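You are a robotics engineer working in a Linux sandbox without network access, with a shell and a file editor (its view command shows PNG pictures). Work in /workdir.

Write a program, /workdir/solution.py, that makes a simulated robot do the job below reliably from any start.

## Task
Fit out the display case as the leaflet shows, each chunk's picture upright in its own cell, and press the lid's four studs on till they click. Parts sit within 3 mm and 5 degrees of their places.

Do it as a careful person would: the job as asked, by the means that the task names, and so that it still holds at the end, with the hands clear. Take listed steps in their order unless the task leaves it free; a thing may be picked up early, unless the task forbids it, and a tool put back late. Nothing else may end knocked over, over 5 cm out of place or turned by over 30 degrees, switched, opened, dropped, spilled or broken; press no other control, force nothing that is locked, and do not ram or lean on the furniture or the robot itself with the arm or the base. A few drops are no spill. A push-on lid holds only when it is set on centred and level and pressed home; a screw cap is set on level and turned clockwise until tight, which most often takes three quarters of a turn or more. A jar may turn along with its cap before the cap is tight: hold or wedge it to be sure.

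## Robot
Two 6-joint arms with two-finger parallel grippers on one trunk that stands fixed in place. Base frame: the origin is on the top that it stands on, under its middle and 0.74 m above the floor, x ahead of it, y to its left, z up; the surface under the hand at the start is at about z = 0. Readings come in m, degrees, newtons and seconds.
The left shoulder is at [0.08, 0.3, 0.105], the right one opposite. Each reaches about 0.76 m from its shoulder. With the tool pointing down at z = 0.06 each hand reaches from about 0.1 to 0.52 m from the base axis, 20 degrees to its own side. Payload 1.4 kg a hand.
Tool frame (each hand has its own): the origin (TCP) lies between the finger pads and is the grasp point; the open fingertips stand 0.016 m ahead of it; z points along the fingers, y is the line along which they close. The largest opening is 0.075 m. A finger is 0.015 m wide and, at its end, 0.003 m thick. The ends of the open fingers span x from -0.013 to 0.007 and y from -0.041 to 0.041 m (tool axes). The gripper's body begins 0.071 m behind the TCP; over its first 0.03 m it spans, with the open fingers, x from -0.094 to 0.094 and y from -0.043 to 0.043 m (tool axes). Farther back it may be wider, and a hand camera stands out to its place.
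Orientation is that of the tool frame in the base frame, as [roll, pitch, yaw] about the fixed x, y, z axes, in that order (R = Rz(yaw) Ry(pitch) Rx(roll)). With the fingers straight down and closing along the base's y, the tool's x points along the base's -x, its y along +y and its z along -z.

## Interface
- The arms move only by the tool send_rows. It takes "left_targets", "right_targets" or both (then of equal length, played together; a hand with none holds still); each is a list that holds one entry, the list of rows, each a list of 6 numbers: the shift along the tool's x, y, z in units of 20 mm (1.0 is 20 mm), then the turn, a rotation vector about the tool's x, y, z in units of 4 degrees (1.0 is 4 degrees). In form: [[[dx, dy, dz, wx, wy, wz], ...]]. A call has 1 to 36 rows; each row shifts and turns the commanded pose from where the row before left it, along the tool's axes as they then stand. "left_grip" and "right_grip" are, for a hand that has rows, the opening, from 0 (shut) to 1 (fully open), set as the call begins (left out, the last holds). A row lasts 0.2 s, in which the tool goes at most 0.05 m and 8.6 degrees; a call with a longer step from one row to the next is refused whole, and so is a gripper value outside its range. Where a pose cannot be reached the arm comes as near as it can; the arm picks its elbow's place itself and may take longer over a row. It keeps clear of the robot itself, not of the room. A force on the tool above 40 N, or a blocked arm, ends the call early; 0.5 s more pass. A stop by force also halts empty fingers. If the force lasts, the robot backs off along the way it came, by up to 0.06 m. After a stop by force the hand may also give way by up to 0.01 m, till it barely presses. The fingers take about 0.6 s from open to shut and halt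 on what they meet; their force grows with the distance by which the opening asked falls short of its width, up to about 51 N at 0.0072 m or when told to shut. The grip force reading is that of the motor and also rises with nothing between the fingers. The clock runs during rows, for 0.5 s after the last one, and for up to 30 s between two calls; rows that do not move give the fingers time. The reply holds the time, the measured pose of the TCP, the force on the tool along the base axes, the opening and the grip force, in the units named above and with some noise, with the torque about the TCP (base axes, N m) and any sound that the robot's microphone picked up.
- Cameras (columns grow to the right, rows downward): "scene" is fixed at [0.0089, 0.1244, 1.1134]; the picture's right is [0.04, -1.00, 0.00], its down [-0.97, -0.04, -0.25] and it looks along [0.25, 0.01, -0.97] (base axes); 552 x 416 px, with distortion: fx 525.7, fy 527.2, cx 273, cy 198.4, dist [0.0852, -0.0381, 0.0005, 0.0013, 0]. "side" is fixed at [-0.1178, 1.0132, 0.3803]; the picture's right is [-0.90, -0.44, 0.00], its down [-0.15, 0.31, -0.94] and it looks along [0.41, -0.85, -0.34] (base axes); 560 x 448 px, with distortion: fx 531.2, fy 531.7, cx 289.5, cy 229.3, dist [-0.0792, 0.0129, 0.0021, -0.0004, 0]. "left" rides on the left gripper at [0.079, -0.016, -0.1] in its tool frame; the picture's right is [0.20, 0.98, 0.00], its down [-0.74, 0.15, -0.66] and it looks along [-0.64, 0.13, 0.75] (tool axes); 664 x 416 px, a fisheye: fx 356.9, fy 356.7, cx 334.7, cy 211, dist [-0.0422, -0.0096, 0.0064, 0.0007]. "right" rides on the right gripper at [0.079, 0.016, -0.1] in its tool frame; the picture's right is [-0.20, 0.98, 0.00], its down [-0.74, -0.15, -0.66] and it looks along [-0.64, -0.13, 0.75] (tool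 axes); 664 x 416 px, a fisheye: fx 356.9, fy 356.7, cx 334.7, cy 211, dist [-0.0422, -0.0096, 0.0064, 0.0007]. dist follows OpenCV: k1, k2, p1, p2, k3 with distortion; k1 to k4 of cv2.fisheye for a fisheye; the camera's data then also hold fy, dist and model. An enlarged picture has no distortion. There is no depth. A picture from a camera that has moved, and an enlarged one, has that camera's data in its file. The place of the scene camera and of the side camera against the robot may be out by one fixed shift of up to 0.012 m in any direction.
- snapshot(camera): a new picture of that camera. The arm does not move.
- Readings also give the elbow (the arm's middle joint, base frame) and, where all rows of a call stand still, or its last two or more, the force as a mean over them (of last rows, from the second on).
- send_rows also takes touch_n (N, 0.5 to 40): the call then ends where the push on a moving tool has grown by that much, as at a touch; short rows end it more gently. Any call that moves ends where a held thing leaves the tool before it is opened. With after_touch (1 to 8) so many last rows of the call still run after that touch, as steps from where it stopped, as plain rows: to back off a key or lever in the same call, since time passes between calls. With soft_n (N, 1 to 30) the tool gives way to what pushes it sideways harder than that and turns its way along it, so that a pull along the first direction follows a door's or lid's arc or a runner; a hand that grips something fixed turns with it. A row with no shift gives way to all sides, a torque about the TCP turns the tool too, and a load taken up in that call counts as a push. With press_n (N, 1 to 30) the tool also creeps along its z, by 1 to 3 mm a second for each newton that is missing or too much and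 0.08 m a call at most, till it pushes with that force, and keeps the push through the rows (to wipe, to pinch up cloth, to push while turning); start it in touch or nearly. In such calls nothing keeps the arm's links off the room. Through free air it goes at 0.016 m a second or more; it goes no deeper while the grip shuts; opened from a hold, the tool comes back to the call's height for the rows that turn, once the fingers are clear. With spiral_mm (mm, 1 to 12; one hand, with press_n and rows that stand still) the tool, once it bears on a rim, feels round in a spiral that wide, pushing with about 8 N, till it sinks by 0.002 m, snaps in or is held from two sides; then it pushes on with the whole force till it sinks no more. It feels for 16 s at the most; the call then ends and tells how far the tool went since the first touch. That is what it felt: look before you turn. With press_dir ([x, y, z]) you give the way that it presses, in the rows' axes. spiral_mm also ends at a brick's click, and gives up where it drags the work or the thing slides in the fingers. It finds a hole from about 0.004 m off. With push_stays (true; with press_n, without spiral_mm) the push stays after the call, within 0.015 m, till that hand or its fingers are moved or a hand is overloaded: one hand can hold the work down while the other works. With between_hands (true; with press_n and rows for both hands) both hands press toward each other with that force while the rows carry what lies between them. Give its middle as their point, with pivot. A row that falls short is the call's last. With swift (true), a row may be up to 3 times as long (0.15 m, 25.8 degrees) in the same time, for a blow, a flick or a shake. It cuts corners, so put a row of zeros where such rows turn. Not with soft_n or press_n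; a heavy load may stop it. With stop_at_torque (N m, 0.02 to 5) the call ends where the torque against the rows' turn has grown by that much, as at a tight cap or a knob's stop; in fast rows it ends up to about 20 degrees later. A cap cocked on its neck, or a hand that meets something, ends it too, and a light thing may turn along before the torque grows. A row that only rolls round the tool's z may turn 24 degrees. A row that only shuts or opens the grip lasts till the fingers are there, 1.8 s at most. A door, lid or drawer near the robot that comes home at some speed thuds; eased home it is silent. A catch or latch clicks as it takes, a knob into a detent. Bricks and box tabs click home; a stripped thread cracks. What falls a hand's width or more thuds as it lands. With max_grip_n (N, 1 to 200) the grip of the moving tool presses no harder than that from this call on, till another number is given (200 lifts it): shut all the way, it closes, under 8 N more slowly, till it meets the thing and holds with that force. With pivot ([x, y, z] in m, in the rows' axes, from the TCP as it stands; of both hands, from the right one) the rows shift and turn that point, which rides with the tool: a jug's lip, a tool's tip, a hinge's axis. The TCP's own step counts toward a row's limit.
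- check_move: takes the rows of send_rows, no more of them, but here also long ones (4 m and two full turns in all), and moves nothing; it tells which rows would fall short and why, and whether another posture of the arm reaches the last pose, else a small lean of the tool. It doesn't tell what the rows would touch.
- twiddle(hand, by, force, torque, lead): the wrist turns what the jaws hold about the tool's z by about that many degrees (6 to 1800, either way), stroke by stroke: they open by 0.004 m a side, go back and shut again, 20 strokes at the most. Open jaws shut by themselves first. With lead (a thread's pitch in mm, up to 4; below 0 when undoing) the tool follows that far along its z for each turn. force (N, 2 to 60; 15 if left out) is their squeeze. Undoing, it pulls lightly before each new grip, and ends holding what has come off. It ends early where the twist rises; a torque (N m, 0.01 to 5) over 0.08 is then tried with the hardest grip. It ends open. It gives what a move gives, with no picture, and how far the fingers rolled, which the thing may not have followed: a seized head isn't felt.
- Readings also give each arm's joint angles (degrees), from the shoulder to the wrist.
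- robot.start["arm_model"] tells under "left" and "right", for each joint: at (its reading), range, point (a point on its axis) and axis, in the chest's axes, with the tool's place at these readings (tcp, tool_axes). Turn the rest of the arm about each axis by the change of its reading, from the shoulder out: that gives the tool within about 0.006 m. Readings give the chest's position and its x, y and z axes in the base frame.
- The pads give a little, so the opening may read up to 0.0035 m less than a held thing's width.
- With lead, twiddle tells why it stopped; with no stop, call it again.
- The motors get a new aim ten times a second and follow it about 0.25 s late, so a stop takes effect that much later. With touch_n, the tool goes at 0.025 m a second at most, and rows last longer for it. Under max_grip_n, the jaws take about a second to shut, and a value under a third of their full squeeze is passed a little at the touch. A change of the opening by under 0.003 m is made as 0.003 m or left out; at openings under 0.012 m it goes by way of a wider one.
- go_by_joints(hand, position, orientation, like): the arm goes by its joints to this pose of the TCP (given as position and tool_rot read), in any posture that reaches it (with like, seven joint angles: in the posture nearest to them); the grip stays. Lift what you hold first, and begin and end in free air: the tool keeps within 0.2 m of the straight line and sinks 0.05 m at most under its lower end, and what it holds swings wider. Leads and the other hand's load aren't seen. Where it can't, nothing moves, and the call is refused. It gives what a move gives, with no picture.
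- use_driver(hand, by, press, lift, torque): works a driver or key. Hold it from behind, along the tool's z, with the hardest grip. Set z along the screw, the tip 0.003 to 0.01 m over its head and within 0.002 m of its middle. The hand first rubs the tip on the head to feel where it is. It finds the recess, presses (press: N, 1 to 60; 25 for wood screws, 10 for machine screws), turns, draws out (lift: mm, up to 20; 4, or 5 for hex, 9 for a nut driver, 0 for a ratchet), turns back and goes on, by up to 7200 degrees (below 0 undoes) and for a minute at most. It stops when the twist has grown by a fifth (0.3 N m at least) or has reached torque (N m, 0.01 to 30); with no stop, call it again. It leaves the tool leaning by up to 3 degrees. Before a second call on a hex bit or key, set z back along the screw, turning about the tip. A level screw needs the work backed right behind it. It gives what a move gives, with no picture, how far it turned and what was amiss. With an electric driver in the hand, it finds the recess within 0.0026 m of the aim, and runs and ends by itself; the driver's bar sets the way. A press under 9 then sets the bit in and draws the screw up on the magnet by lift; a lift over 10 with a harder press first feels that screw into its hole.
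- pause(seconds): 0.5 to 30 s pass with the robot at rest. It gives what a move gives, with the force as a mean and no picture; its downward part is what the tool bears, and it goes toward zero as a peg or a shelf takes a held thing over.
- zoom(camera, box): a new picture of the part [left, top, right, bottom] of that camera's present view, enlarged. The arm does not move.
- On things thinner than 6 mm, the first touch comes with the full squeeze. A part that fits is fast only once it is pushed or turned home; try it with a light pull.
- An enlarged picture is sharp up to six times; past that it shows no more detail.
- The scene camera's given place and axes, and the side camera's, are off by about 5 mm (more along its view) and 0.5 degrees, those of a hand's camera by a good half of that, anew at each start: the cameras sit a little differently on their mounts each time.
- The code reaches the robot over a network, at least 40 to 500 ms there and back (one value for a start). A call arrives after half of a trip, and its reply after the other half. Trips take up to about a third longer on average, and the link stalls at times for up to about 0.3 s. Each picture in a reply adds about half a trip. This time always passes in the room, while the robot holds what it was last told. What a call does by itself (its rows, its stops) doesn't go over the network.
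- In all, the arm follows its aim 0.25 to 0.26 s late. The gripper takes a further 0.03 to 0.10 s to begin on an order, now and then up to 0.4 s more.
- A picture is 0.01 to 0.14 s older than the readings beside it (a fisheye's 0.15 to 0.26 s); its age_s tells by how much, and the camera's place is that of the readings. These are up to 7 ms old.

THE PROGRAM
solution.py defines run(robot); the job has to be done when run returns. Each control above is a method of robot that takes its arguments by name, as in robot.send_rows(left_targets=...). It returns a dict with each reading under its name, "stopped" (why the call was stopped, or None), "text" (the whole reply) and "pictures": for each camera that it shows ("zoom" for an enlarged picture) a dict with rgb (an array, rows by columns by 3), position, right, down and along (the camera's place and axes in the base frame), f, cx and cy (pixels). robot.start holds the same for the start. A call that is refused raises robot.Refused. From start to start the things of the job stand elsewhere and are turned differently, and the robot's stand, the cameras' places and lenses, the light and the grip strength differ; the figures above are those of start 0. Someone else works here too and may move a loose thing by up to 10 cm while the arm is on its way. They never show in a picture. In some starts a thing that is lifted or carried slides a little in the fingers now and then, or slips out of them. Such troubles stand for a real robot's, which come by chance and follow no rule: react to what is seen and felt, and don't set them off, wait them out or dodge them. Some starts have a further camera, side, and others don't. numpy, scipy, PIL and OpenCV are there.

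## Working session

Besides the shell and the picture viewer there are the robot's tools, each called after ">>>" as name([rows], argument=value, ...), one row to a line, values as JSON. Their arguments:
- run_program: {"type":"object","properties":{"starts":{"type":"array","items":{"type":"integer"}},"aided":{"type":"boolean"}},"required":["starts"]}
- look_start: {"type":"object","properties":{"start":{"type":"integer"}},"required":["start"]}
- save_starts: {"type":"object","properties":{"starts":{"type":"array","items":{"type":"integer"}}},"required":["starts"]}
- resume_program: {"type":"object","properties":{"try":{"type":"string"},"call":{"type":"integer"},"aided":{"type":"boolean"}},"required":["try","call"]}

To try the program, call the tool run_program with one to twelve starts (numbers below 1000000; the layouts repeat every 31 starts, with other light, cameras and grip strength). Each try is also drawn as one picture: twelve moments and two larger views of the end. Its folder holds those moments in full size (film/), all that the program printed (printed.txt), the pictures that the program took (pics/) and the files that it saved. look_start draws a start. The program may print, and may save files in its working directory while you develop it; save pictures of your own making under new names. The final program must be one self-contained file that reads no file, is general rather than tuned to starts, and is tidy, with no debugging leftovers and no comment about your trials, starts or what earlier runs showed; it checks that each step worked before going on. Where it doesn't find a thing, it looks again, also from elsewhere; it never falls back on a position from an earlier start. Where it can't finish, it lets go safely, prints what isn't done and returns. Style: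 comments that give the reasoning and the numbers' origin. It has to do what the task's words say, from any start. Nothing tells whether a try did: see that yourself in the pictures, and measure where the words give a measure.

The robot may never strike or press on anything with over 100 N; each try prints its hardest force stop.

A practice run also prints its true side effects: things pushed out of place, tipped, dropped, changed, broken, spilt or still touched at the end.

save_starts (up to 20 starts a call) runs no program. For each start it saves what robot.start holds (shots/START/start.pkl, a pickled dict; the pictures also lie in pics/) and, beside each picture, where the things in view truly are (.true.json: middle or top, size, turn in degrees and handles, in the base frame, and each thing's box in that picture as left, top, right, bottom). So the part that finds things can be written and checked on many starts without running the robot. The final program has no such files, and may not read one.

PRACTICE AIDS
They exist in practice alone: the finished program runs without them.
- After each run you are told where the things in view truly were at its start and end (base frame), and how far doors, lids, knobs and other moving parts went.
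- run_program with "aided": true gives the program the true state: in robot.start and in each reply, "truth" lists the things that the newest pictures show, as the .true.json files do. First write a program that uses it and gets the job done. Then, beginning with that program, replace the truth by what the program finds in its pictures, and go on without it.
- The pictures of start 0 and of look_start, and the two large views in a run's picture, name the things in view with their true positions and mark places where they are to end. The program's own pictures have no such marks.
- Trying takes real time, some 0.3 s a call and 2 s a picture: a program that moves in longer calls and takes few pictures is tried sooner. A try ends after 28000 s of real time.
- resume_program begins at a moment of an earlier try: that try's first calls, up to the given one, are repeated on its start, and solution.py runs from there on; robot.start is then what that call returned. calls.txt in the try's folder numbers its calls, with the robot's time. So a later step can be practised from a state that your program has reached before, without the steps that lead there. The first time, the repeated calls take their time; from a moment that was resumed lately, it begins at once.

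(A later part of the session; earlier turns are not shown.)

```bash
cd /workdir && cat src/70_room.py
```

```text
# ---------------------------------------------------------------- the room: looking, and keeping clear

class Thing(Frame):
    """A thing on the table. How it is searched for: stencil, the height and reach of that, the grid's
    pitch, the turns to try, and the share of its outline that must show for it to count as seen."""

    stencil, level, reach, pitch, yaws, enough = None, 0.0, 0.2, 5 * MM, (0.0,), 0.55
    vague = 1.2         # how far off the stencil's best place may be, in pitches
    least = 20          # with fewer edge points, a find may be a stretch of some other thing
    leeway = 0.0        # how much less of its outline will do where it is expected
    lie = upright = None
    favour = 0.05       # the lead in that share that it is given for being upright
    handled = False     # once it has been handled, it may lie in any way and on anything

    def __init__(self, belief, name, shape):
        super().__init__(belief, belief, np.eye(4), np.eye(6))
        self.name, self.shape, self.known, self.in_doubt = name, shape, False, False

    def rest_at(self, T, shift, angle, lie=None):
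        """Believe it to rest at about T. If that is on the mat, its height and lean are certain."""
        if lie:
            self.lie, self.shape = lie, lie.shape
        height, lean = 0.2 * MM, 0.001
        if carry(T, self.shape.corners)[:, 2].min() > MM or np.abs(T[2, :3]).max() < np.cos(DEG):
            across = np.sqrt(self.shape.radius ** 2 - (self.shape.high - self.shape.middle) ** 2)
            height, lean = 5 * MM, np.minimum(8 * MM / across, (3 if self.lie is self.upright else 10) * DEG)
        self.reset(self.belief, T, in_own_axes(T, spread([shift, shift, height], [0, 0, angle])) + spread(0, lean))

    def guesses(self, picture, area):
        return sweep(picture, self.stencil, self.level, self.reach, self.pitch, self.yaws, area)

    def homes(self):
        """Poses in or on other things where it may have stayed."""
        return []

    def could_be(self, picture, T, share, others):
        """Whether it may truly lie at T, among these other solids, if that share of its outline shows there."""
        return True

    def confirm(self, picture):
        """Settle what its outline leaves open."""

    def surroundings(self):
        return self.T[:2, 3] + np.array([[-1], [1]]) * (0.15 + self.reach)


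class Case(Thing):
    stencil, level, yaws, least = staticmethod(case_stencil), RIM, np.arange(0, 180, 4) * DEG, 120
    enough, leeway = 0.5, 0.15      # glare on the lid may wash out all but its outer edges

    def guesses(self, picture, area):
        """From above it looks the same either way round, so its front is taken to face as it did."""
        return [T if T[:3, 0] @ self.T[:3, 0] > 0 else T @ HALF_TURN for T in super().guesses(picture, area)]

    def homes(self):
        return [self.T] * self.known

    def could_be(self, picture, T, share, others):
        """With its dividers in, it fits fairly well one cell further along, too; a move takes better proof than that."""
        return not self.known or share > 0.75 or length(apart(self.T, T)[:2]) < 0.03


class Rack(Thing):
    stencil, level, pitch, yaws, enough = staticmethod(rack_stencil), 0.0325, 4 * MM, np.arange(0, 360, 5) * DEG, 0.5
    least = 60

    def guesses(self, picture, area):
        """But for the long divider's ends, it looks the same the other way round."""
        for T in super().guesses(picture, area):
            yield from (T, T @ standing(0, RACK_SEATS[3][1, 3], np.pi))


class Pin(Thing):
    least = 10


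class Leaflet(Thing):
    stencil, reach, yaws, enough, vague = staticmethod(leaflet_stencil), 0.25, np.arange(-40, 41, 2) * DEG, 0.52, 4
    least = 60

    def guesses(self, picture, area):
        """The foot of the back wall looks much the same, but has no mat beyond its ends."""
        back = mat_bounds(picture)[1, 0]
        return [T for T in super().guesses(picture, area) if T[0, 3] < back - 0.05]


# The robot's own fixed parts: each arm's foot plate with the space over it that the robot refuses
# to enter, each arm's column, and the camera mast between them.
FEET = [base * [1, 1, 0] for base in BASES.values()]
FIXTURES = [(Shape([(box((-40, 40), (-102, 102), (0, 4)), HIDING), (box((-27, 27), (-95, 95), (0, 45)), HIDING),
                    (column(0.036, 0, 0.06), HIDING), (column(0.056, 0.06, 0.145), HIDING)]), pose(foot)) for foot in FEET]
FIXTURES += [(Shape([(column(0.052, 0, 0.06), HIDING)]), np.eye(4))]
PLATES = Shape([(box((-35, 35), (-100, 100), (0, 2)) + foot, STEEL) for foot in FEET] +
               [(column(0.036, 0, 0.1) + foot, HIDING) for foot in FEET],
               [loop(rectangle(0.035, 0.1, 2 * MM) + foot, 4 * MM) for foot in FEET])
MAST = Shape([(box((-250, 35), (-32, 32), (0, 800)), HIDING)]), np.eye(4)       # it leans back within this
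FOLDED = np.array([-55, 146, 25, 0, 0]) * DEG       # all joints but the swing: low and short, so it hides little


def lookouts():
    """Postures from which a hand's camera overlooks the table, either aslant or straight down."""
    postures = []
    for reach in 0.18, 0.27, 0.36:
        q = joints_for("left", pose(BASES["left"] + [reach, 0, 0.03], about(1, np.pi)))
        for swing, wrist in itertools.product(range(-130, 131, 13), [(0, 0), (0, 90), (0, -90), (-30, 90), (30, -90)]):
            postures.append(np.r_[swing * DEG, q[1:4], np.radians(wrist)])
    return np.array(postures)


LOOKOUTS = lookouts()


def way_points(side, ends):
    """Postures by which a way between these two may lead: each of them lifted or folded, and others scattered between
    them, both as they come and drawn in, with the hand hanging down."""
    rng = np.random.default_rng(0)
    scattered = ends[0] + np.outer(np.clip(rng.uniform(-0.2, 1.2, 300), 0, 1), ends[1] - ends[0])
    scattered[::3, 1:4] = LOOKOUTS[rng.integers(len(LOOKOUTS), size=100), 1:4]
    scattered += rng.standard_normal((300, 6)) * rng.uniform(0.1, 0.9, (300, 1)) * [0.4, 0.4, 0.4, 0.4, 0.2, 0.8]
    lifted = joints_for(side, shifted(tool_pose(side, ends), 0.04 * UP))
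    q = np.vstack([lifted, np.c_[ends[:, 0], [FOLDED] * 2], scattered])
    return q[((q > LOWEST + 0.04) & (q < HIGHEST - 0.04)).all(1) & (q[:, 2] > 0.5)]


class Room:
    def __init__(self, robot):
        self.robot, self.belief = robot, Belief()
        self.arms = [Arm(robot, side, self.belief) for side in BASES]
        self.lenses = {name: Picture(robot.start["pictures"][name], name) for name in ("scene", *BASES)}
        self.cameras = {arm.side: arm.camera for arm in self.arms}
        self.cameras["scene"] = Frame(self.belief, self.belief, self.lenses["scene"].T, spread([0.007, 0.007, 0.01], 0.6 * DEG))
        self.things, self.mat = [], None

    # ---- pictures

    def picture(self, camera, box=None):
        if box is None:
            result = Picture(self.robot.snapshot(camera=camera)["pictures"][camera], camera)
        else:
            result = Picture(self.robot.zoom(camera=camera, box=[int(v) for v in box])["pictures"]["zoom"], camera)
        result.T = self.cameras[camera].T
        trace("picture", result)
        return result

    def close_up(self, camera, points):
        """A picture enlarged to these points of the room, as far as they are in view."""
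        lens = self.lenses[camera]
        uv = lens.project(carry(inverse(self.cameras[camera].T), points)).reshape(-1, 2)
        size = np.array([lens.width, lens.height])
        low, high = np.clip(uv.min(0) - 12, 0, size), np.clip(uv.max(0) + 12, 0, size)
        return self.picture(camera, np.r_[low, high] if (high - low > 20).all() else None)

    def sharp_scene(self):
        whole = self.picture("scene")
        size = np.array([whole.width, whole.height])
        boxes = [np.r_[np.maximum(size * cell // 3 - 6, 0), np.minimum(size * (cell + 1) // 3 + 6, size)]
                 for cell in np.array(list(np.ndindex(3, 3)))]
        return mosaic(whole, [self.picture("scene", box) for box in boxes])

    def calibrate_camera(self, arm):
        """Find how a hand's camera sits from where it sees the open fingers."""
        guess, J = self.belief.between(arm.camera, arm)
        fit = fit_edges(self.lenses[arm.side], FingerOutline(arm.gap), guess, J @ self.belief.cov @ J.T)
        if fit.share > 0.4:
            self.belief.learn(J, fit, spread(0.15 * MM, 0.15 * DEG))

    def calibrate_scene_camera(self, picture):
        """Find how it sits from where it sees the arms' foot plates. If it stands low, half a degree of
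        tilt would misplace the wall at the far end of the mat by several centimetres."""
        guess, J = self.belief.between(self.cameras["scene"], self.belief)
        arms = [solid for arm in self.arms for solid in arm.solids()]
        fit = fit_edges(picture, PLATES, guess, J @ self.belief.cov @ J.T, lambda T: [(shape, T @ at) for shape, at in arms])
        trace("plates", fit.share, fit.count, as_six(inverse(guess) @ fit.T) / U_)
        if fit.share > 0.5 and fit.count > 25:
            self.belief.learn(J, fit, spread(0.7 * MM, 0.15 * DEG))
        picture.T = self.cameras["scene"].T

    # ---- measuring and finding

    def solids(self, without=(), arms=()):
        return (FIXTURES + [(thing.shape, thing.T) for thing in self.things if thing.known and thing not in without] +
                [solid for arm in arms for solid in arm.solids()])

    def hidden(self, camera, points, solids):
        view = inverse(self.cameras[camera].T)
        X = carry(view, points)
        return cast([(shape, view @ T) for shape, T in solids], unit(X))[0] < np.linalg.norm(X, axis=1)

    def hand_of(self, frame):
        while frame is not self.belief and frame not in self.arms:
            frame = frame.parent
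        return frame

    def fit(self, thing, picture, cov):
        """Fit a thing about where it is believed to be. What stands or rides with it shifts along with it."""
        view = inverse(self.cameras[picture.camera].T)
        guess = view @ thing.T
        along = [other for other in self.things
                 if other.known and other is not thing and self.hand_of(other) is self.hand_of(thing)]
        fixed = [(shape, view @ T) for shape, T in self.solids(along + [thing], self.arms * picture.shows_arms)]
        along = [(other.shape, inverse(thing.T) @ other.T) for other in along]
        fit = thing.shape.fit(picture, guess, cov + spread(0.05 * MM, 0.02 * DEG),
                              lambda T: fixed + [(shape, T @ offset) for shape, offset in along])
        trace("fit", thing, [picture], guess, cov, fit, fixed + [(shape, fit.T @ offset) for shape, offset in along])
        return fit

    def doubt(self, thing, fit, picture):
        """The error that a fit has however good it looks. Blur and my sizes misplace an edge a little,
        which in a small thing makes a large error of distance and tilt."""
        eye = inverse(fit.T)[:3, 3] - thing.shape.middle
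        share = 0.001 + (0.05 * MM + thing.shape.smear * length(eye) / picture.focal[0]) / thing.shape.high[0]
        return spread(0.1 * MM, share * np.array([2, 2, 0.5])) + np.pad(np.outer(eye, eye) * share ** 2, (0, 3))

    def measure(self, thing, picture, *slacks):
        """Refine a thing's pose from a picture; False if it is not seen. It may have moved by the first slack or,
        if that gives no good fit, by the next; the arm may then also be further off than was thought."""
        camera, tried = self.cameras[picture.camera], []
        _, J = self.belief.between(camera, thing)
        arms = [arm for arm in self.arms if (arm is camera.parent) != (arm is self.hand_of(thing))]
        astray = sum(J[:, arm.span][:, :6] @ J[:, arm.span][:, :6].T for arm in arms)
        for k, slack in enumerate(slacks):
            fit = self.fit(thing, picture, 2 * J @ self.belief.cov @ J.T + slack + astray * ((0.2 + 0.6 * k) * DEG) ** 2)
            needed = max(tried[0][2].count if tried else 0, 1)      # a wider fit must not win by hiding its edges
            tried.append((fit.share * min(fit.count / needed, fit.count >= thing.least / 2) - 0.07 * k, k, fit))
            if max(tried)[0] > thing.enough + 0.2:
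                break
        share, k, fit = max(tried)
        if share < thing.enough:
            return False
        doubt = self.doubt(thing, fit, picture)
        self.belief.loosen(thing, slacks[k])
        for arm, angle in itertools.product(arms, (0.1, 0.2, 0.3, 0.5)):
            if self.belief.surprise(J, fit, doubt) > 3.5:
                trace("surprise", self.belief.surprise(J, fit, doubt))
                arm.loosen(angle * DEG)
        trace("measured", self, thing, camera, fit, doubt)
        self.belief.learn(J, fit, doubt)
        return True

    def let_down(self, thing, shape, T):
        """The pose in which a thing of this shape, let down level from over T, comes to rest on what is under it."""
        middle, level = carry(T, shape.middle) * [1, 1, 0], np.arange(0, 0.06, 0.5 * MM)
        foot = (shape.spread_points(0.85) - shape.middle) @ T[:3, :3].T * [1, 1, 0]
        columns, heights = middle + foot[:, None] + level[:, None] * UP, np.zeros(len(foot))
        for other, place in self.solids([thing])[len(FIXTURES):]:
            heights = np.maximum(heights, (level * (other.clearance(place, columns) <= 0)).max(1))
        steepest = 0.6 if shape.radius > 0.05 else 0
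        *slope, height = linprog([0, 0, 1], -(foot + UP), -heights, bounds=[(-steepest, steepest)] * 2 + [(0, 1)]).x
        return pose(middle + height * UP, turn(np.arctan([slope[1], -slope[0], 0]))) @ shifted(T, -middle)

    def rests(self, thing, shape, T, eye):
        """A thing that seems to lie on the mat at T may also lie nearer to the eye, on top of something."""
        sight, rests = eye - carry(T, shape.middle), [T]
        for height in 0, RIM:
            for _ in range(2):
                rest = self.let_down(thing, shape, shifted(T, sight * [1, 1, 0] * height / sight[2]))
                height = (carry(rest, shape.middle) - carry(T, shape.middle))[2]
            if all(np.abs(rest - earlier).max() > 0.006 for earlier in rests):
                rests.append(rest)
        core, others = shape.spread_points(0.6), self.solids([thing])[len(FIXTURES):]
        return [rest for rest in rests if all(other.clearance(place, carry(rest, core)).min() > -MM for other, place in others)]

    def on_mat(self, T):
        return ((T[:2, 3] > self.mat[0]) & (T[:2, 3] < self.mat[1] + 0.03)).all()

    def guesses(self, thing, picture, area):
        """Where a picture may show a thing: each time a picture to judge by, a pose, a lie and how vague the turn is."""

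        def enlarged(T):
            if not thing.handled or picture.camera != "scene":
                return picture
            return self.close_up("scene", carry(T, thing.shape.corners)[:, None] + box((-30, 30), (-30, 30), (0, 20)))

        def best(count, spots, others):         # leaving out what is just a detail of one of the others
            behind = ((T, picture.on_level(picture.pixel([T[:3, 3] + thing.level * UP]), 5 * MM)) for T in spots)
            return itertools.islice((T for T, point in behind if self.on_mat(T) and not self.hidden(picture.camera, point, others)[0]), count)

        narrow, small = min(thing.reach, np.ptp(thing.shape.corners[:, 1])) < 0.05, thing.shape.radius < 0.05
        others = self.solids([thing], self.arms * picture.shows_arms)
        for T in [*thing.homes(), *best(2 if thing.handled else 6, thing.guesses(picture, area), others if narrow else [])]:
            yield enlarged(T), T, thing.upright, 3 * DEG
        if thing.handled:
            parts = self.solids([other for other in self.things if other is thing or not other.lie], self.arms)
            for spot in best(3, thing.fallen_spots(picture, area), parts if small else []):
                view = enlarged(spot)
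                for T, lie, vague in thing.lies_at(spot):
                    yield from ((view, rest, lie, vague) for rest in self.rests(thing, lie.shape, T, picture.T[:3, 3]))

    def choose(self, thing, guesses):
        """Believe a thing to lie as in that of these guesses which fits its picture best; False if none fits."""
        before, tried = (thing.parent, thing.local, thing.lie, thing.shape, self.belief.cov.copy()), []
        for picture, guess, lie, vague in guesses:
            camera = self.cameras[picture.camera]
            thing.rest_at(guess, 0.1, 1.0, lie)
            G, J = self.belief.between(camera, thing)
            ray = unit(inverse(G)[:3, 3])       # the guess tells the direction in which it lies, and its turn
            told = np.pad(np.eye(3) - np.outer(ray, ray), (0, 3)) / (thing.vague * thing.pitch) ** 2
            told[3:, 3:] = np.outer(guess[2, :3], guess[2, :3]) / vague ** 2
            fit = self.fit(thing, picture, np.linalg.inv(np.linalg.inv(J @ self.belief.cov @ J.T) + told))
            picture.T, T = camera.T, camera.T @ fit.T
            fits = fit.share >= thing.enough and fit.count >= thing.least
            if fits and self.on_mat(T) and thing.could_be(picture, T, fit.share, self.solids([thing])[len(FIXTURES):]):
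                merit = fit.count / (fit.count / fit.share + 2 * thing.least * thing.handled)      # a few points prove little
                tried.append((merit + thing.favour * (lie is thing.upright), len(tried), picture, guess, lie, J, fit))
            else:
                tried.append((0, len(tried)))
            if len(tried) % 2 == 0 and max(tried)[0] > thing.enough + thing.favour + 0.15 and not thing.handled:
                break
        if not tried or not max(tried)[0]:
            thing.parent, thing.local, thing.lie, thing.shape, self.belief.cov = before
            return False
        _, _, picture, guess, lie, J, fit = max(tried)
        thing.rest_at(guess, 0.1, 1.0, lie)
        self.belief.learn(J, fit, self.doubt(thing, fit, picture))
        thing.known, thing.in_doubt, picture.T = True, thing.handled, self.cameras[picture.camera].T
        thing.confirm(picture)
        trace("found", self, thing)
        return True

    def find(self, thing, picture, area=TABLE):
        """Search a picture for a thing that lies somewhere on the table."""
        picture.T = self.cameras[picture.camera].T
        return self.choose(thing, list(self.guesses(thing, picture, area)))

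    # ---- keeping clear

    def clearance(self, arm, q, gap, load=None, without=(), beside=None):
        """For each row of joint angles, the least distance of the arm from anything else. load is (thing, its pose
        in the hand); the things in without do not count; beside lists solids to go by instead of the other arm's."""
        balls = hand_balls(arm.side, gap)
        if load:
            thing, held = load
            points = np.vstack([thing.shape.corners[::1 + len(thing.shape.corners) // 24], thing.shape.edges[::5, :3]])
            balls = np.vstack([balls, np.c_[carry(held, points), np.zeros(len(points))]])
            without = [*without, thing]
        T = tool_pose(arm.side, q)
        hand = balls[:, :3] @ T[:, :3, :3].transpose(0, 2, 1) + T[:, None, :3, 3]
        limbs, thickness = limb_balls(arm.side, q)
        points, radii = np.concatenate([hand, limbs[:, 3:]], 1), np.r_[balls[:, 3], thickness[3:]]
        # The table, and the walls that stand along the mat's far and right edges.
        room = np.minimum(points[..., 2], np.minimum(self.mat[1, 0] - points[..., 0], points[..., 1] - self.mat[0, 1]) - 0.01)
        for shape, place in [MAST] + self.solids(without) + (self.other(arm).solids() if beside is None else beside):
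            room = np.minimum(room, shape.clearance(place, points) - shape.berth)
        own = np.linalg.norm(hand[:, :, None] - limbs[:, None, :5], axis=3) - thickness[:5] - balls[:, 3:]
        return np.minimum((room - radii).min(1), own.min((1, 2)) - 0.01)

    def route(self, arm, goal, gap):
        """A clear path of joint angles: straight if that will do, else a short one by way of other postures (A* search)."""
        load, ends = arm.load and (arm.load, arm.load.local), np.array([arm.joints, goal])
        room = self.clearance(arm, ends, gap, load)

        def clear(q):       # two centimetres of room, but near either end no more than there is at that end
            needed = np.minimum(0.02, (room - 2 * MM + 0.03 * np.abs(q[:, None] - ends).max(2)).min(1))
            return self.clearance(arm, q, gap, load) >= needed

        stops = way_points(arm.side, ends)
        stops = np.vstack([ends, stops[clear(stops)]])
        legs = np.linalg.norm(stops[:, None] - stops, axis=2)
        paths, untried = {0: ends[:0]}, np.full(legs.shape, np.inf)     # untried: the length of the path that a leg would end
        untried[0, 1:] = legs[0, 1:]
        for _ in range(1500):
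            a, b = np.unravel_index((untried + 1.4 * legs[1]).argmin(), legs.shape)
            so_far, untried[a, b] = untried[a, b], np.inf
            if np.isinf(so_far):
                break
            leg = np.linspace(stops[a], stops[b], int(np.abs(stops[b] - stops[a]).max() / (3 * DEG)) + 3)
            if clear(leg[::4]).all() and clear(leg).all():
                paths[b], untried[b] = np.vstack([paths[a], leg]), so_far + legs[b]
                untried[:, list(paths)] = np.inf
            if 1 in paths:
                return paths[1]
        arm.shunned.append(goal)
        raise Setback(f"no clear way for the {arm.side} arm")

    def other(self, arm):
        return self.arms[arm is self.arms[0]]

    def make_way(self, arm, goal):
        """Have the other arm folded away, well clear of where this one is to go."""
        other, there = self.other(arm), arm.solids(goal)
        folded = np.abs(other.q[1:] - FOLDED).max() < 0.2
        if not other.load and (not folded or self.clearance(other, other.joints[None], other.gap, beside=there)[0] < 0.03):
            self.park(other, clear_of=there)

    def may_go(self, arm, *poses):
        self.make_way(arm, joints_for(arm.side, poses[0]))
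        return arm.allows(*poses)

    def travel(self, arm, goal, gap=None):
        self.make_way(arm, goal)
        arm.follow(self.route(arm, goal, max(arm.gap, gap or 0)), gap=gap)

    def park(self, arm, keep_in_view=None, clear_of=()):
        """Fold an arm away, swung to where it hides the fewest of these points from the scene camera."""
        outward = np.sign(BASES[arm.side][1])
        postures = np.array([np.r_[swing * outward * DEG, FOLDED] for swing in (10, 0, -15, 40, -35, 70, 100, 130)])
        room = self.clearance(arm, postures, arm.gap, beside=[*self.other(arm).solids(), *clear_of])
        postures = postures[room >= min(0.03, room.max())]
        if keep_in_view is not None:
            postures = sorted(postures, key=lambda q: self.hidden("scene", keep_in_view, arm.solids(q)).sum())
        for posture in postures:
            if np.abs(arm.joints - posture).max() < 0.1:
                return
            with contextlib.suppress(Setback):
                return arm.follow(self.route(arm, posture, arm.gap))
        raise Setback(f"no room to fold the {arm.side} arm")

    def look_from_elsewhere(self, points, facing=None, arms=None):
        """Bring a hand's camera to where it sees most of these points (of faces with these normals).
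        Gives its picture and which points it shows; no picture if none can be seen."""
        views = []
        for arm in arms or self.arms:
            postures = LOOKOUTS[self.clearance(arm, LOOKOUTS, arm.gap, beside=[]) > 0.025]
            lens, hand = self.lenses[arm.side], [(hand_shape(WIDEST), inverse(arm.camera.local))]
            pixels = lens.grid(8)       # to show whole, a small part must lie some 24 pixels clear of the fingers
            free = np.isinf(cast(hand, lens.rays(pixels.reshape(-1, 2)))[0]).reshape(pixels.shape[:2])
            free = cv2.erode(np.uint8(free), np.ones((7, 7))).T
            for q, T in zip(postures, tool_pose(arm.side, postures) @ arm.camera.local):
                X, toward = carry(inverse(T), points), unit(T[:3, 3] - points)
                uv, distance = lens.project(X), np.linalg.norm(X, axis=1)
                square = (toward * (UP if facing is None else facing)).sum(1)
                shows = lens.inside(uv, 30) & (square > 0.4) & (distance < 0.42)
                shows[shows] = free[tuple(np.int32(uv[shows].T / 8))]
                views.append(((shows * (1 + square - distance)).sum(), arm, q, shows))
        for worth, arm, q, shows in sorted(views, key=lambda view: -view[0])[:5]:
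            if worth > 0:
                with contextlib.suppress(Setback):
                    self.travel(arm, q, None if arm.load else WIDEST)
                    return self.picture(arm.side), shows
        return None, None

    def overview(self):
        """A sharp picture of the whole table, put together from two postures of the arms so that they hide little."""
        first = self.sharp_scene()
        if self.mat is None:
            self.mat = mat_bounds(first)
        arms = [solid for arm in self.arms for solid in arm.solids()]
        points, _, shows = from_above(first, 0, 0.02, self.mat)
        unseen = points[shows][self.hidden("scene", points[shows], arms)]
        for arm in self.arms:
            self.park(arm, unseen)
        second = self.sharp_scene()
        pixels = first.grid(8)
        ground = first.on_level(pixels.reshape(-1, 2), 0)
        covered = self.hidden("scene", ground, [solid for arm in self.arms for solid in arm.solids()])
        covered = cv2.dilate(np.float32(covered).reshape(pixels.shape[:2]), np.ones((5, 5)))
        covered *= ~self.hidden("scene", ground, arms).reshape(covered.shape)
        blend = cv2.resize(cv2.blur(covered, (3, 3)), (first.width, first.height))[..., None]
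        second.rgb, second.shows_arms = second.rgb + blend * (first.rgb - second.rgb), False
        trace("overview", self, second)
        return second
```

```bash
cd /workdir && cat src/65_arm.py; cat exp/raw.py | head -60; cat exp/trace.py exp/e5.py
```

```text
# ---------------------------------------------------------------- moving an arm

CARRY_HEIGHT = 0.105        # of the tool: a held part then passes 2 cm or more over the case and its lid


class Setback(Exception):
    """A step did not go as planned."""


def over(T, rise):
    """Where the tool waits before it goes to T: straight up by rise, then back along its own axis."""
    back = np.maximum(CARRY_HEIGHT - T[..., 2, 3] - rise, 0.015)
    result = T.copy()
    result[..., :3, 3] += rise * UP - back[..., None] * T[..., :3, 2]
    return result


class Arm:
    """Takes true poses and sends the commands that lead there. The true joint angles are the read
    ones plus a fixed offset, a sag in step with the joint's load, and the gears' play."""

    OFFSET_SD = np.array([1.2, 1.2, 1.2, 1.5, 2.0, 2.0]) * DEG
    SAG, SAG_SD = np.array([0, 0.04, 0.3, 0.6, 0.5, 0]) * DEG, np.array([0, 0.08, 0.15, 0.3, 0.4, 0]) * DEG   # per N m
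    PLAY_SD = np.array([0.12, 0.05, 0.06, 0.12, 0.16, 0.13]) * DEG
    ROW = np.repeat([0.02, 4 * DEG], 3)         # the units of send_rows

    def __init__(self, robot, side, belief):
        self.robot, self.side, self.belief = robot, side, belief
        self.error = np.array([np.zeros(6), self.SAG, np.zeros(6)])
        belief.admit(self, np.diag(np.r_[self.OFFSET_SD, self.SAG_SD, self.PLAY_SD] ** 2))
        self.camera = Frame(belief, self, MOUNTS[side], spread([1.5 * MM, 1.5 * MM, 4 * MM], 0.35 * DEG))
        self.q, self.load, self.clicks, self.shunned = None, None, 0, []
        self.take(robot.start)
        self.command = self.reading

    def take(self, reply):
        roll, pitch, yaw = np.array(reply[self.side + "_tool_rot"]) * DEG
        self.reading = pose(reply[self.side + "_position"], about(2, yaw) @ about(1, pitch) @ about(0, roll))
        self.gap, self.reply = reply[self.side + "_finger_gap"], reply
        heard = str(reply.get("heard"))
        self.clicks += heard.count("snap") + heard.count("click") - heard.count("pop")      # a stud pops as it comes off
        q = joints_for(self.side, self.reading, beyond=1.0)
        if self.q is not None:      # a joint that moves by more than its play may come to rest anywhere in it
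            moved = np.abs(q - self.q)
            keep = np.exp(-0.02 - moved / (0.5 * DEG))
            self.error[2] *= keep
            drift = (0.08 * DEG) ** 2 * moved
            self.belief.loosen(self, np.diag(np.r_[drift, np.zeros(6), (1 - keep ** 2) * self.PLAY_SD ** 2]),
                               np.r_[np.ones(12), keep])
        self.q = q

    def has_lost_load(self):
        return self.load is not None and self.gap < self.load.lie.width[0] - 2 * MM

    def loosen(self, angle):
        self.belief.loosen(self, np.diag(np.r_[np.full(6, angle ** 2), np.zeros(12)]))

    def loads(self, q):
        """Gravity's torque on each joint, less that of a middling posture; the masses are rough guesses."""
        near = q + np.vstack([np.zeros(6), 1e-5 * np.eye(6)])
        height = skeleton(self.side, near)[..., 2] @ [0.65, 1.1, 0.9, 0.4]
        height += tool_pose(self.side, near)[:, 2] @ [-0.0445, 0, -0.09, 1]
        return 9.81 * (height[0] - height[1:]) / 1e-5 - [0, 7.4, 5.6, 0, 0, 0]

    def misreading(self, q):
        return self.error[0] + self.error[1] * self.loads(q) + self.error[2]

    @property
    def joints(self):
        return self.q + self.misreading(self.q)

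    @property
    def T(self):
        return tool_pose(self.side, self.joints)

    def locate(self):
        T, *near = tool_pose(self.side, self.joints + np.vstack([np.zeros(6), 1e-4 * np.eye(6)]))
        each = np.array([as_six(inverse(T) @ N) for N in near]).T / 1e-4
        J = np.zeros((6, len(self.belief.cov)))
        J[:, self.span] = np.c_[each, each * self.loads(self.q), each]
        return T, J

    def correct(self, change):
        self.error += change.reshape(3, 6)

    def strain(self, T):
        """How near to its limits the arm is at these poses; infinite where it cannot get there."""
        q = joints_for(self.side, T) - self.error[0]
        spare = np.minimum(q - LOWEST, HIGHEST - q).min(-1)
        slack = (UPPER_ARM + FOREARM) * (1 - np.cos((q[..., 2] - FOREARM_BEND) / 2))
        cost = (np.maximum([1.2 - spare / (9 * DEG), 3 - spare / DEG, 2 - slack / 0.016], 0) ** 2).sum(0)
        for posture in self.shunned:
            cost = cost + 6 * np.exp(-np.abs(q + self.error[0] - posture).max(-1) / (5 * DEG))
        return np.where((spare > 0) & (slack > 3 * MM), cost, np.inf)

    def allows(self, *poses):
        """Ask if the robot would go to those of these poses that lie near its own body, from which it keeps
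        further than I do. Shun any that it would not."""
        for T in poses:
            if min(length(T[:2, 3] - place[:2]) for place in [*BASES.values(), 0 * UP]) > 0.19:
                continue
            q = joints_for(self.side, T)
            row = as_six(inverse(self.command) @ self.commands_for([q])[0]) / self.ROW
            if "no clear posture" in self.robot.check_move(**{self.side + "_targets": [[row.tolist()]]})["text"]:
                trace("refused", self.side, q / DEG)
                self.shunned.append(q)
                return False
        return True

    def solids(self, q=None):
        """The arm as (shape, pose) pairs, to tell what it hides and what it stands in the way of."""
        q = self.joints if q is None else q
        cube = block((-1, 1), (-1, 1), (-1, 1)) @ about(2, -q[0])
        lumps = [centre + cube * radius for centre, radius in zip(*limb_balls(self.side, q))]
        limbs = [[BASES[self.side] + 0.04 * cube, lumps[3]], lumps[4:8], lumps[7:]]
        return [(Shape([(np.vstack(limb), HIDING) for limb in limbs]), np.eye(4)),
                (hand_shape(round(self.gap, 3)), tool_pose(self.side, q))]

    def send(self, commands, gap=None, **options):
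        """Run through these commanded poses, one row each. Tells why the robot stopped early, if it did."""
        if gap is not None:
            options[self.side + "_grip"] = float(np.clip(gap / WIDEST, 0, 1))
        for first in range(0, len(commands), 36):
            poses = [self.command, *commands[first:first + 36]]
            rows = [(as_six(inverse(A) @ B) / self.ROW).tolist() for A, B in zip(poses, poses[1:])]
            self.take(self.robot.send_rows(**{self.side + "_targets": [rows]}, **options))
            self.command = poses[-1]
            trace("send", self.side, len(rows), options, self.reply)
            if self.reply["stopped"] or "press_n" in options:
                self.command = self.reading
                return self.reply["stopped"]
        return None

    def commands_for(self, path):
        return tool_pose(self.side, np.array([q - self.misreading(q) for q in path]))

    def commands_near(self, poses):
        """Commands for true poses close by, which keep the strain that the joints are under now."""
        here, *commands = self.commands_for(joints_for(self.side, np.array([self.T, *poses]), beyond=1.0))
        return [advanced(T, apart(here, self.command)) for T in commands]

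    def commands_along(self, path, step, rest=2):
        """Rows along a fine path of true joint angles, easing in and out, with some still rows at the end."""
        poses = self.commands_for(path)
        lag = apart(poses[0], self.command)
        changes = np.array([apart(A, B) for A, B in zip(poses, poses[1:])])
        effort = np.maximum(np.linalg.norm(changes[:, :3], axis=1) / step, np.linalg.norm(changes[:, 3:], axis=1) / (7 * DEG))
        effort = np.r_[0, np.cumsum(effort + 1e-9)]
        count = int(effort[-1] + 2.0)
        pace = np.minimum(np.minimum(np.arange(count) + 1, count - np.arange(count)), 2.5)
        commands = []
        for done in np.cumsum(pace) / pace.sum():
            at = np.interp(done * effort[-1], effort, np.arange(len(poses)))
            k = min(int(at), len(changes) - 1)
            commands.append(advanced(poses[k], (at - k) * changes[k] + (1 - done) * lag))
        return commands + commands[-1:] * rest

    def straight(self, *goals):
        """Joint angles along straight lines of the tool through these poses."""
        corners = [self.T, *goals]
        poses = [advanced(A, share * apart(A, B)) for A, B in zip(corners, goals) for share in np.linspace(0, 1, 6)]
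        if np.isnan(joints_for(self.side, goals[-1])).any():
            raise Setback("out of reach")
        return joints_for(self.side, np.array(poses), beyond=1.0)

    def follow(self, path, step=0.04, gap=None, free=True):
        """Go along a path that should meet nothing; free: it ends touching nothing, too."""
        stopped = self.send(self.commands_along(path, step), gap)
        short = length(apart(self.reading, self.command)[:3])
        if free or short > 0.02:
            self.command = self.reading         # from here on, steps count from where the arm came to rest
        if stopped or short > 0.02:
            self.shunned.append(path[-1])
            raise Setback(f"the {self.side} arm was held up")

    def move(self, *goals, step=0.015, gap=None, free=True):
        self.follow(self.straight(*goals), step, gap, free)

    def withdraw(self, rise):
        """Go straight up and then back along the tool; near the arm's limits, a little inward or outward too."""
        inward = unit((BASES[self.side] - self.T[:3, 3]) * [1, 1, 0])
        aside = np.array([0, 0.015, -0.015, 0.03, -0.03, 0.05])
        goals = np.array([shifted(over(self.T, rise), far * inward) for far in aside])
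        self.move(shifted(self.T, rise * UP), goals[np.argmin(self.strain(goals) + 300 * np.abs(aside))], step=0.012)

    def settle(self, goal, gap=None):
        """Go to a nearby pose exactly. Friction leaves a joint up to a third of a degree off its
        command; a shiver that dies away brings it to the middle of that band."""
        commands = self.commands_along(self.straight(goal), 0.015, rest=0)
        q = joints_for(self.side, commands[-1])
        swing = np.linspace(0.6, 0.1, 10) * (-1) ** np.arange(10) * DEG
        shiver = tool_pose(self.side, q + np.outer(swing, [1, 0.7, -1, 1, 1, 1]))
        if self.send(commands + list(shiver) + commands[-1:] * 2, gap):
            raise Setback(f"the {self.side} arm was held up")
        self.command = self.reading

    def grip(self, gap):
        for _ in range(3):      # a stop by force halts the fingers where they are, as if they held something
            if not self.send([self.command] * 5, gap):
                break


import numpy as np
from scipy.spatial.transform import Rotation as Rot
CH='red yellow blue pink green black orange purple'.split()
def truth(robot):
    T=robot.snapshot(camera='scene')['truth']+robot.snapshot(camera='left')['truth']
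    c=[t for t in T if t['name'].startswith('disp')][0]; R=Rot.from_euler('z',c['yaw'],degrees=True).as_matrix()
    D={t['name'].split()[0]:np.array(t['centre'])*1000 for t in T}
    return 'case',np.array(c['centre'])*1000,c['yaw'],c['tilt'],'chunks',[D[k].round().astype(int).tolist() for k in ('red','pink') if k in D]
def run(robot):
    r=robot.start
    def show(t,r,tr=True): print(t,np.round(np.array(r['left_position'])*1000,1),r['left_tool_rot'],r['left_contact_force'],r['left_ft_torque'],r['left_finger_gap'],r.get('heard') or '',(r.get('stopped') or '')[:60],r['clock'],*(truth(robot) if tr else ()))
    show('start',r)
    R=Rot.from_euler('xyz',r['left_tool_rot'],degrees=True).as_matrix()
    d=list(R.T@[0,0,-1]); still=[[[0]*6]*7]
    def press(f,n=7,tr=True,**k): r=robot.send_rows(left_targets=[[[0]*6]*n],press_n=f,press_dir=d,**k); show(f,r,tr); return r
import pickle, time, os
LIMIT=3300
np.set_printoptions(precision=2, suppress=True, linewidth=250)
U_=np.r_[[MM]*3,[DEG]*3]
_st={'n':0,'t0':time.time(),'calls':0,'pics':[]}
def log(*a):
    with open('log.txt','a') as f: print('%4d %3d'%(time.time()-_st['t0'],_st['calls']),*a,file=f)
def trace(kind,*a):
    if time.time()-_st['t0']>LIMIT: raise TimeoutError('too long')
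    if kind=='send':
        side,n,opt,r=a; _st['calls']+=1; _st['truth']=r.get('truth',_st.get('truth'))
        extra=[l for l in r['text'].split('\n') if not l.startswith(('left_','right_','clock','chest','left joints','right joints'))]
        log('  send',side[0],n,{k:(round(v,2) if isinstance(v,float) else v) for k,v in opt.items() if k!='press_dir'},np.array(r[side+'_position'])/MM,'F',r.get(side+'_mean force',r[side+'_contact_force']),'gap',r[side+'_finger_gap'],r['stopped'] or '',*extra)
    elif kind=='overview':
        job,m=a; d=dict(m.__dict__); d['rgb']=np.clip(m.rgb,0,255).astype('uint8')
        pickle.dump({'start':job.robot.start,'q':[x.q for x in job.arms],'mos':d,'mat':job.mat},open('over.pkl','wb'))
    elif kind=='setback':
        dump(a[1])
        import traceback; log('SETBACK#%d'%_st['dumps'],a[0],'@',' '.join(f.name for f in traceback.extract_tb(__import__('sys').exc_info()[2])[1:]))
    elif kind=='left':
        job,part,seat=a; t=''
        c=tr('disp'); key=part.name[:5] if part not in job.studs+[job.lid] else 'press' if part in job.studs else 'clear'
        key='red' if key.startswith('red') else key
        if c and tr(key):
            C=standing(*c[0][0][:2],c[0][1]*DEG)@inverse(job.case.T)@part.site.T@seat; b=min(tr(key),key=lambda x:length(x[0]-C[:3,3]))
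            t='TRUE %s yaw %.0f tilt %s'%((carry(inverse(C),b[0])/MM).round(1),(b[1]-yaw_of(C)/DEG+90)%180-90,b[2])
        log('LEFT',part.name,(as_six(inverse(seat)@inverse(part.site.T)@part.T)/U_).round(1),'max %.1f'%(np.abs(job.off_seat(part,seat)).max()/MM),t)
    elif kind=='found':
        job,t=a
        if t.handled: log('FOUND',t.name,[k for k in ('upright','flat','on_side','on_head','cornered') if getattr(t,k,0) is t.lie],carry(t.T,t.shape.middle)/MM,'z',t.T[:3,2],'x',t.T[:3,0],'TRUE',sorted(tr(t.name[:3] if t not in job.studs else 'press'),key=lambda x:length(x[0]-t.T[:3,3]))[:1])
    elif kind=='measured':
        job,thing,cam,fit,doubt=a; arm=cam.parent
        if arm in job.arms:
            with open('meas.pkl','ab') as f: pickle.dump(dict(n=_st['n'],name=thing.name,side=arm.side,q=arm.q,load=arm.load and arm.load.name,held=job.hand_of(thing) is arm,parent=getattr(thing.parent,'name',None),G=fit.T,info=fit.information,pull=fit.pull,guess=inverse(cam.T)@thing.T,doubt=doubt,T=thing.T,cam=cam.local,err=arm.error.copy(),truth=_st.get('truth'),share=fit.share,F=arm.reply[arm.side+'_contact_force']),f)
    elif kind=='picture':
        _st['calls']+=1; a[0].n=len(_st['pics']); _st['pics'].append(0)
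    elif kind=='fit':
        thing,pics,guess,cov,fit,others=a; _st['n']+=1
        log('  fit#%d'%_st['n'],thing.name,pics[0].camera,len(pics),'share %.2f n %d'%(fit.share,fit.count),'d',as_six(inverse(guess)@fit.T)/U_,'sd',np.sqrt(np.diag(fit.cov))/U_)
        ims=[]
        for pic in pics:
            im=np.ascontiguousarray((255*(np.clip(pic.rgb[...,::-1],0,255)/255)**0.75).astype('uint8'))
            for T,col in ((guess,(0,0,255)),(fit.T,(0,255,255))):
                if isinstance(thing.shape,Chunk): X=np.vstack([circle(.0135,.019,30),line((-.007,-.0106,.019),(.007,-.0106,.019),2*MM)[:,:3]])
                else: X=thing.shape.outline(pic,T,others)[0] if T is fit.T else thing.shape.corners
                for uv in pic.project(carry(T,X)): cv2.circle(im,tuple(np.int32(np.clip(uv,-1e4,1e4)*16)),9,col,-1,cv2.LINE_AA,4)
            if pic.width>700:
                c=np.clip(pic.project(fit.T[:3,3]).astype(int)-[300,220],0,[pic.width-600,pic.height-440]); im=im[c[1]:c[1]+440,c[0]:c[0]+600]
            ims.append(cv2.imencode('.jpg',im,[1,88])[1])
        with open('fits.pkl','ab') as f: pickle.dump((_st['n'],thing.name,ims,[getattr(p,'n',0) if p.width<700 else -1 for p in pics],guess,fit.T,cov,[({k:getattr(getattr(s,'knob',s),k) for k in ('faces','materials','middle','radius')} if s is not LID else None,T) for s,T in others if length(carry(T,s.middle)-fit.T[:3,3])<s.radius+thing.shape.radius+.15],fit.share),f)
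    else: log(kind,*a)
def dump(job):
    M=job.belief.members; idx=lambda m: None if m is None else -1 if m is job.belief else M.index(m)
    S=[{k:(idx(v) if k in('parent','load') else v) for k,v in m.__dict__.items() if k in('parent','load','local','error','q','gap','known','fitted','command','reading','handled','shunned')} for m in M]
    for s,m in zip(S,M):
        if getattr(m,'lie',None): s['lie_name']=[k for k in ('upright','flat','on_side','on_head','cornered') if getattr(m,k,0) is m.lie][0]
    _st['dumps']=_st.get('dumps',0)+1
    pickle.dump({'S':S,'cov':job.belief.cov,'mat':job.mat,'truth':_st.get('truth')},open('state%d.pkl'%_st['dumps'],'wb'))
def tr(name): return [(t['centre'],t['yaw'],t['tilt']) for t in _st['truth'] or [] if t['name'].startswith(name)]
import traceback
_run=run
def verdict(robot):
    T=robot.snapshot(camera='scene').get('truth') or []
    c=[t for t in T if t['name'].startswith('disp')]
    if not c: return log('END no case in view')
    C=standing(*c[0]['centre'][:2],c[0]['yaw']*DEG); out=[]
    for k,col in enumerate(CHUNKS):
        for t in T:
            if t['name'].startswith(col):
                d=carry(inverse(C),np.array(t['centre']))[:2]-[(k%4-1.5)*CELL_PITCH,(0.5-k//4)*ROW_PITCH]
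                out.append('%s %.1f/%d'%(col[:2],length(d)/MM,(t['yaw']-c[0]['yaw']+180)%360-180))
    log('END',*out)
def run(robot):
    try: _run(robot); verdict(robot); log('DONE')
    except Exception: log(traceback.format_exc())
```

```bash
cd /workdir && cat solution.py | tail -30; ls -lt exp | head -8; ls runs | tail -14; cat ed.py; grep -l touch_n exp/*
```

```text
import numpy as np
from scipy.spatial.transform import Rotation as Rot
CH='red yellow blue pink green black orange purple'.split()
def truth(robot):
    T=robot.snapshot(camera='scene')['truth']+robot.snapshot(camera='left')['truth']
    c=[t for t in T if t['name'].startswith('disp')][0]; R=Rot.from_euler('z',c['yaw'],degrees=True).as_matrix()
    D={t['name'].split()[0]:np.array(t['centre'])*1000 for t in T}
    return 'case',np.array(c['centre'])*1000,c['yaw'],c['tilt'],'chunks',[D[k].round().astype(int).tolist() for k in ('red','pink') if k in D]
def run(robot):
    r=robot.start
    def show(t,r,tr=True): print(t,np.round(np.array(r['left_position'])*1000,1),r['left_tool_rot'],r['left_contact_force'],r['left_ft_torque'],r['left_finger_gap'],r.get('heard') or '',(r.get('stopped') or '')[:60],r['clock'],*(truth(robot) if tr else ()))
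    show('start',r)
    R=Rot.from_euler('xyz',r['left_tool_rot'],degrees=True).as_matrix()
    d=list(R.T@[0,0,-1]); still=[[[0]*6]*7]
    def press(f,n=7,tr=True,**k): r=robot.send_rows(left_targets=[[[0]*6]*n],press_n=f,press_dir=d,**k); show(f,r,tr); return r
    def dnow(r,v=(0,0,-1)): return Rot.from_euler('xyz',r['left_tool_rot'],degrees=True).as_matrix().T@v
    def go(r,v): return robot.send_rows(left_targets=[[list(dnow(r,v)/20/4)+[0,0,0]]*4+[[0]*6]*3])
    r=go(r,[0,0,25]); r=go(r,np.array([-.86,.5,0])*9); show('at',r,False)
    d=list(dnow(r)); r=press(4,tr=False); r=press(4,tr=False)
    for f in 15,18,21,24,27,30:
        r=press(f,tr=False)
total 72
-rw-r--r-- 1 agent agent 1113 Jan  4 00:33 raw.py
-rw-r--r-- 1 agent agent  702 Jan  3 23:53 e5.py
-rw-r--r-- 1 agent agent 1028 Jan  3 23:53 e14.py
-rw-r--r-- 1 agent agent  842 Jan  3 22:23 e13.py
-rw-r--r-- 1 agent agent 1176 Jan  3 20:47 e12.py
-rw-r--r-- 1 agent agent 5139 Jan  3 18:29 trace.py
-rw-r--r-- 1 agent agent 1593 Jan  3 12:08 e11.py
043_start106
043_start88
043_start93
043_start97
043_start98
043_start99
044_start104
045_start104
046_start104
047_start104
048_start104
049_start93
050_start93
051_start93
def sub(p,*pairs):
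    p='/workdir/src/'+p if '/' not in p else p
    import glob; p=glob.glob(p+'*')[0]; s=open(p).read()
    for a,b in zip(pairs[::2],pairs[1::2]):
        assert s.count(a)==1,(s.count(a),a)
        s=s.replace(a,b)
    open(p,'w').write(s)
```

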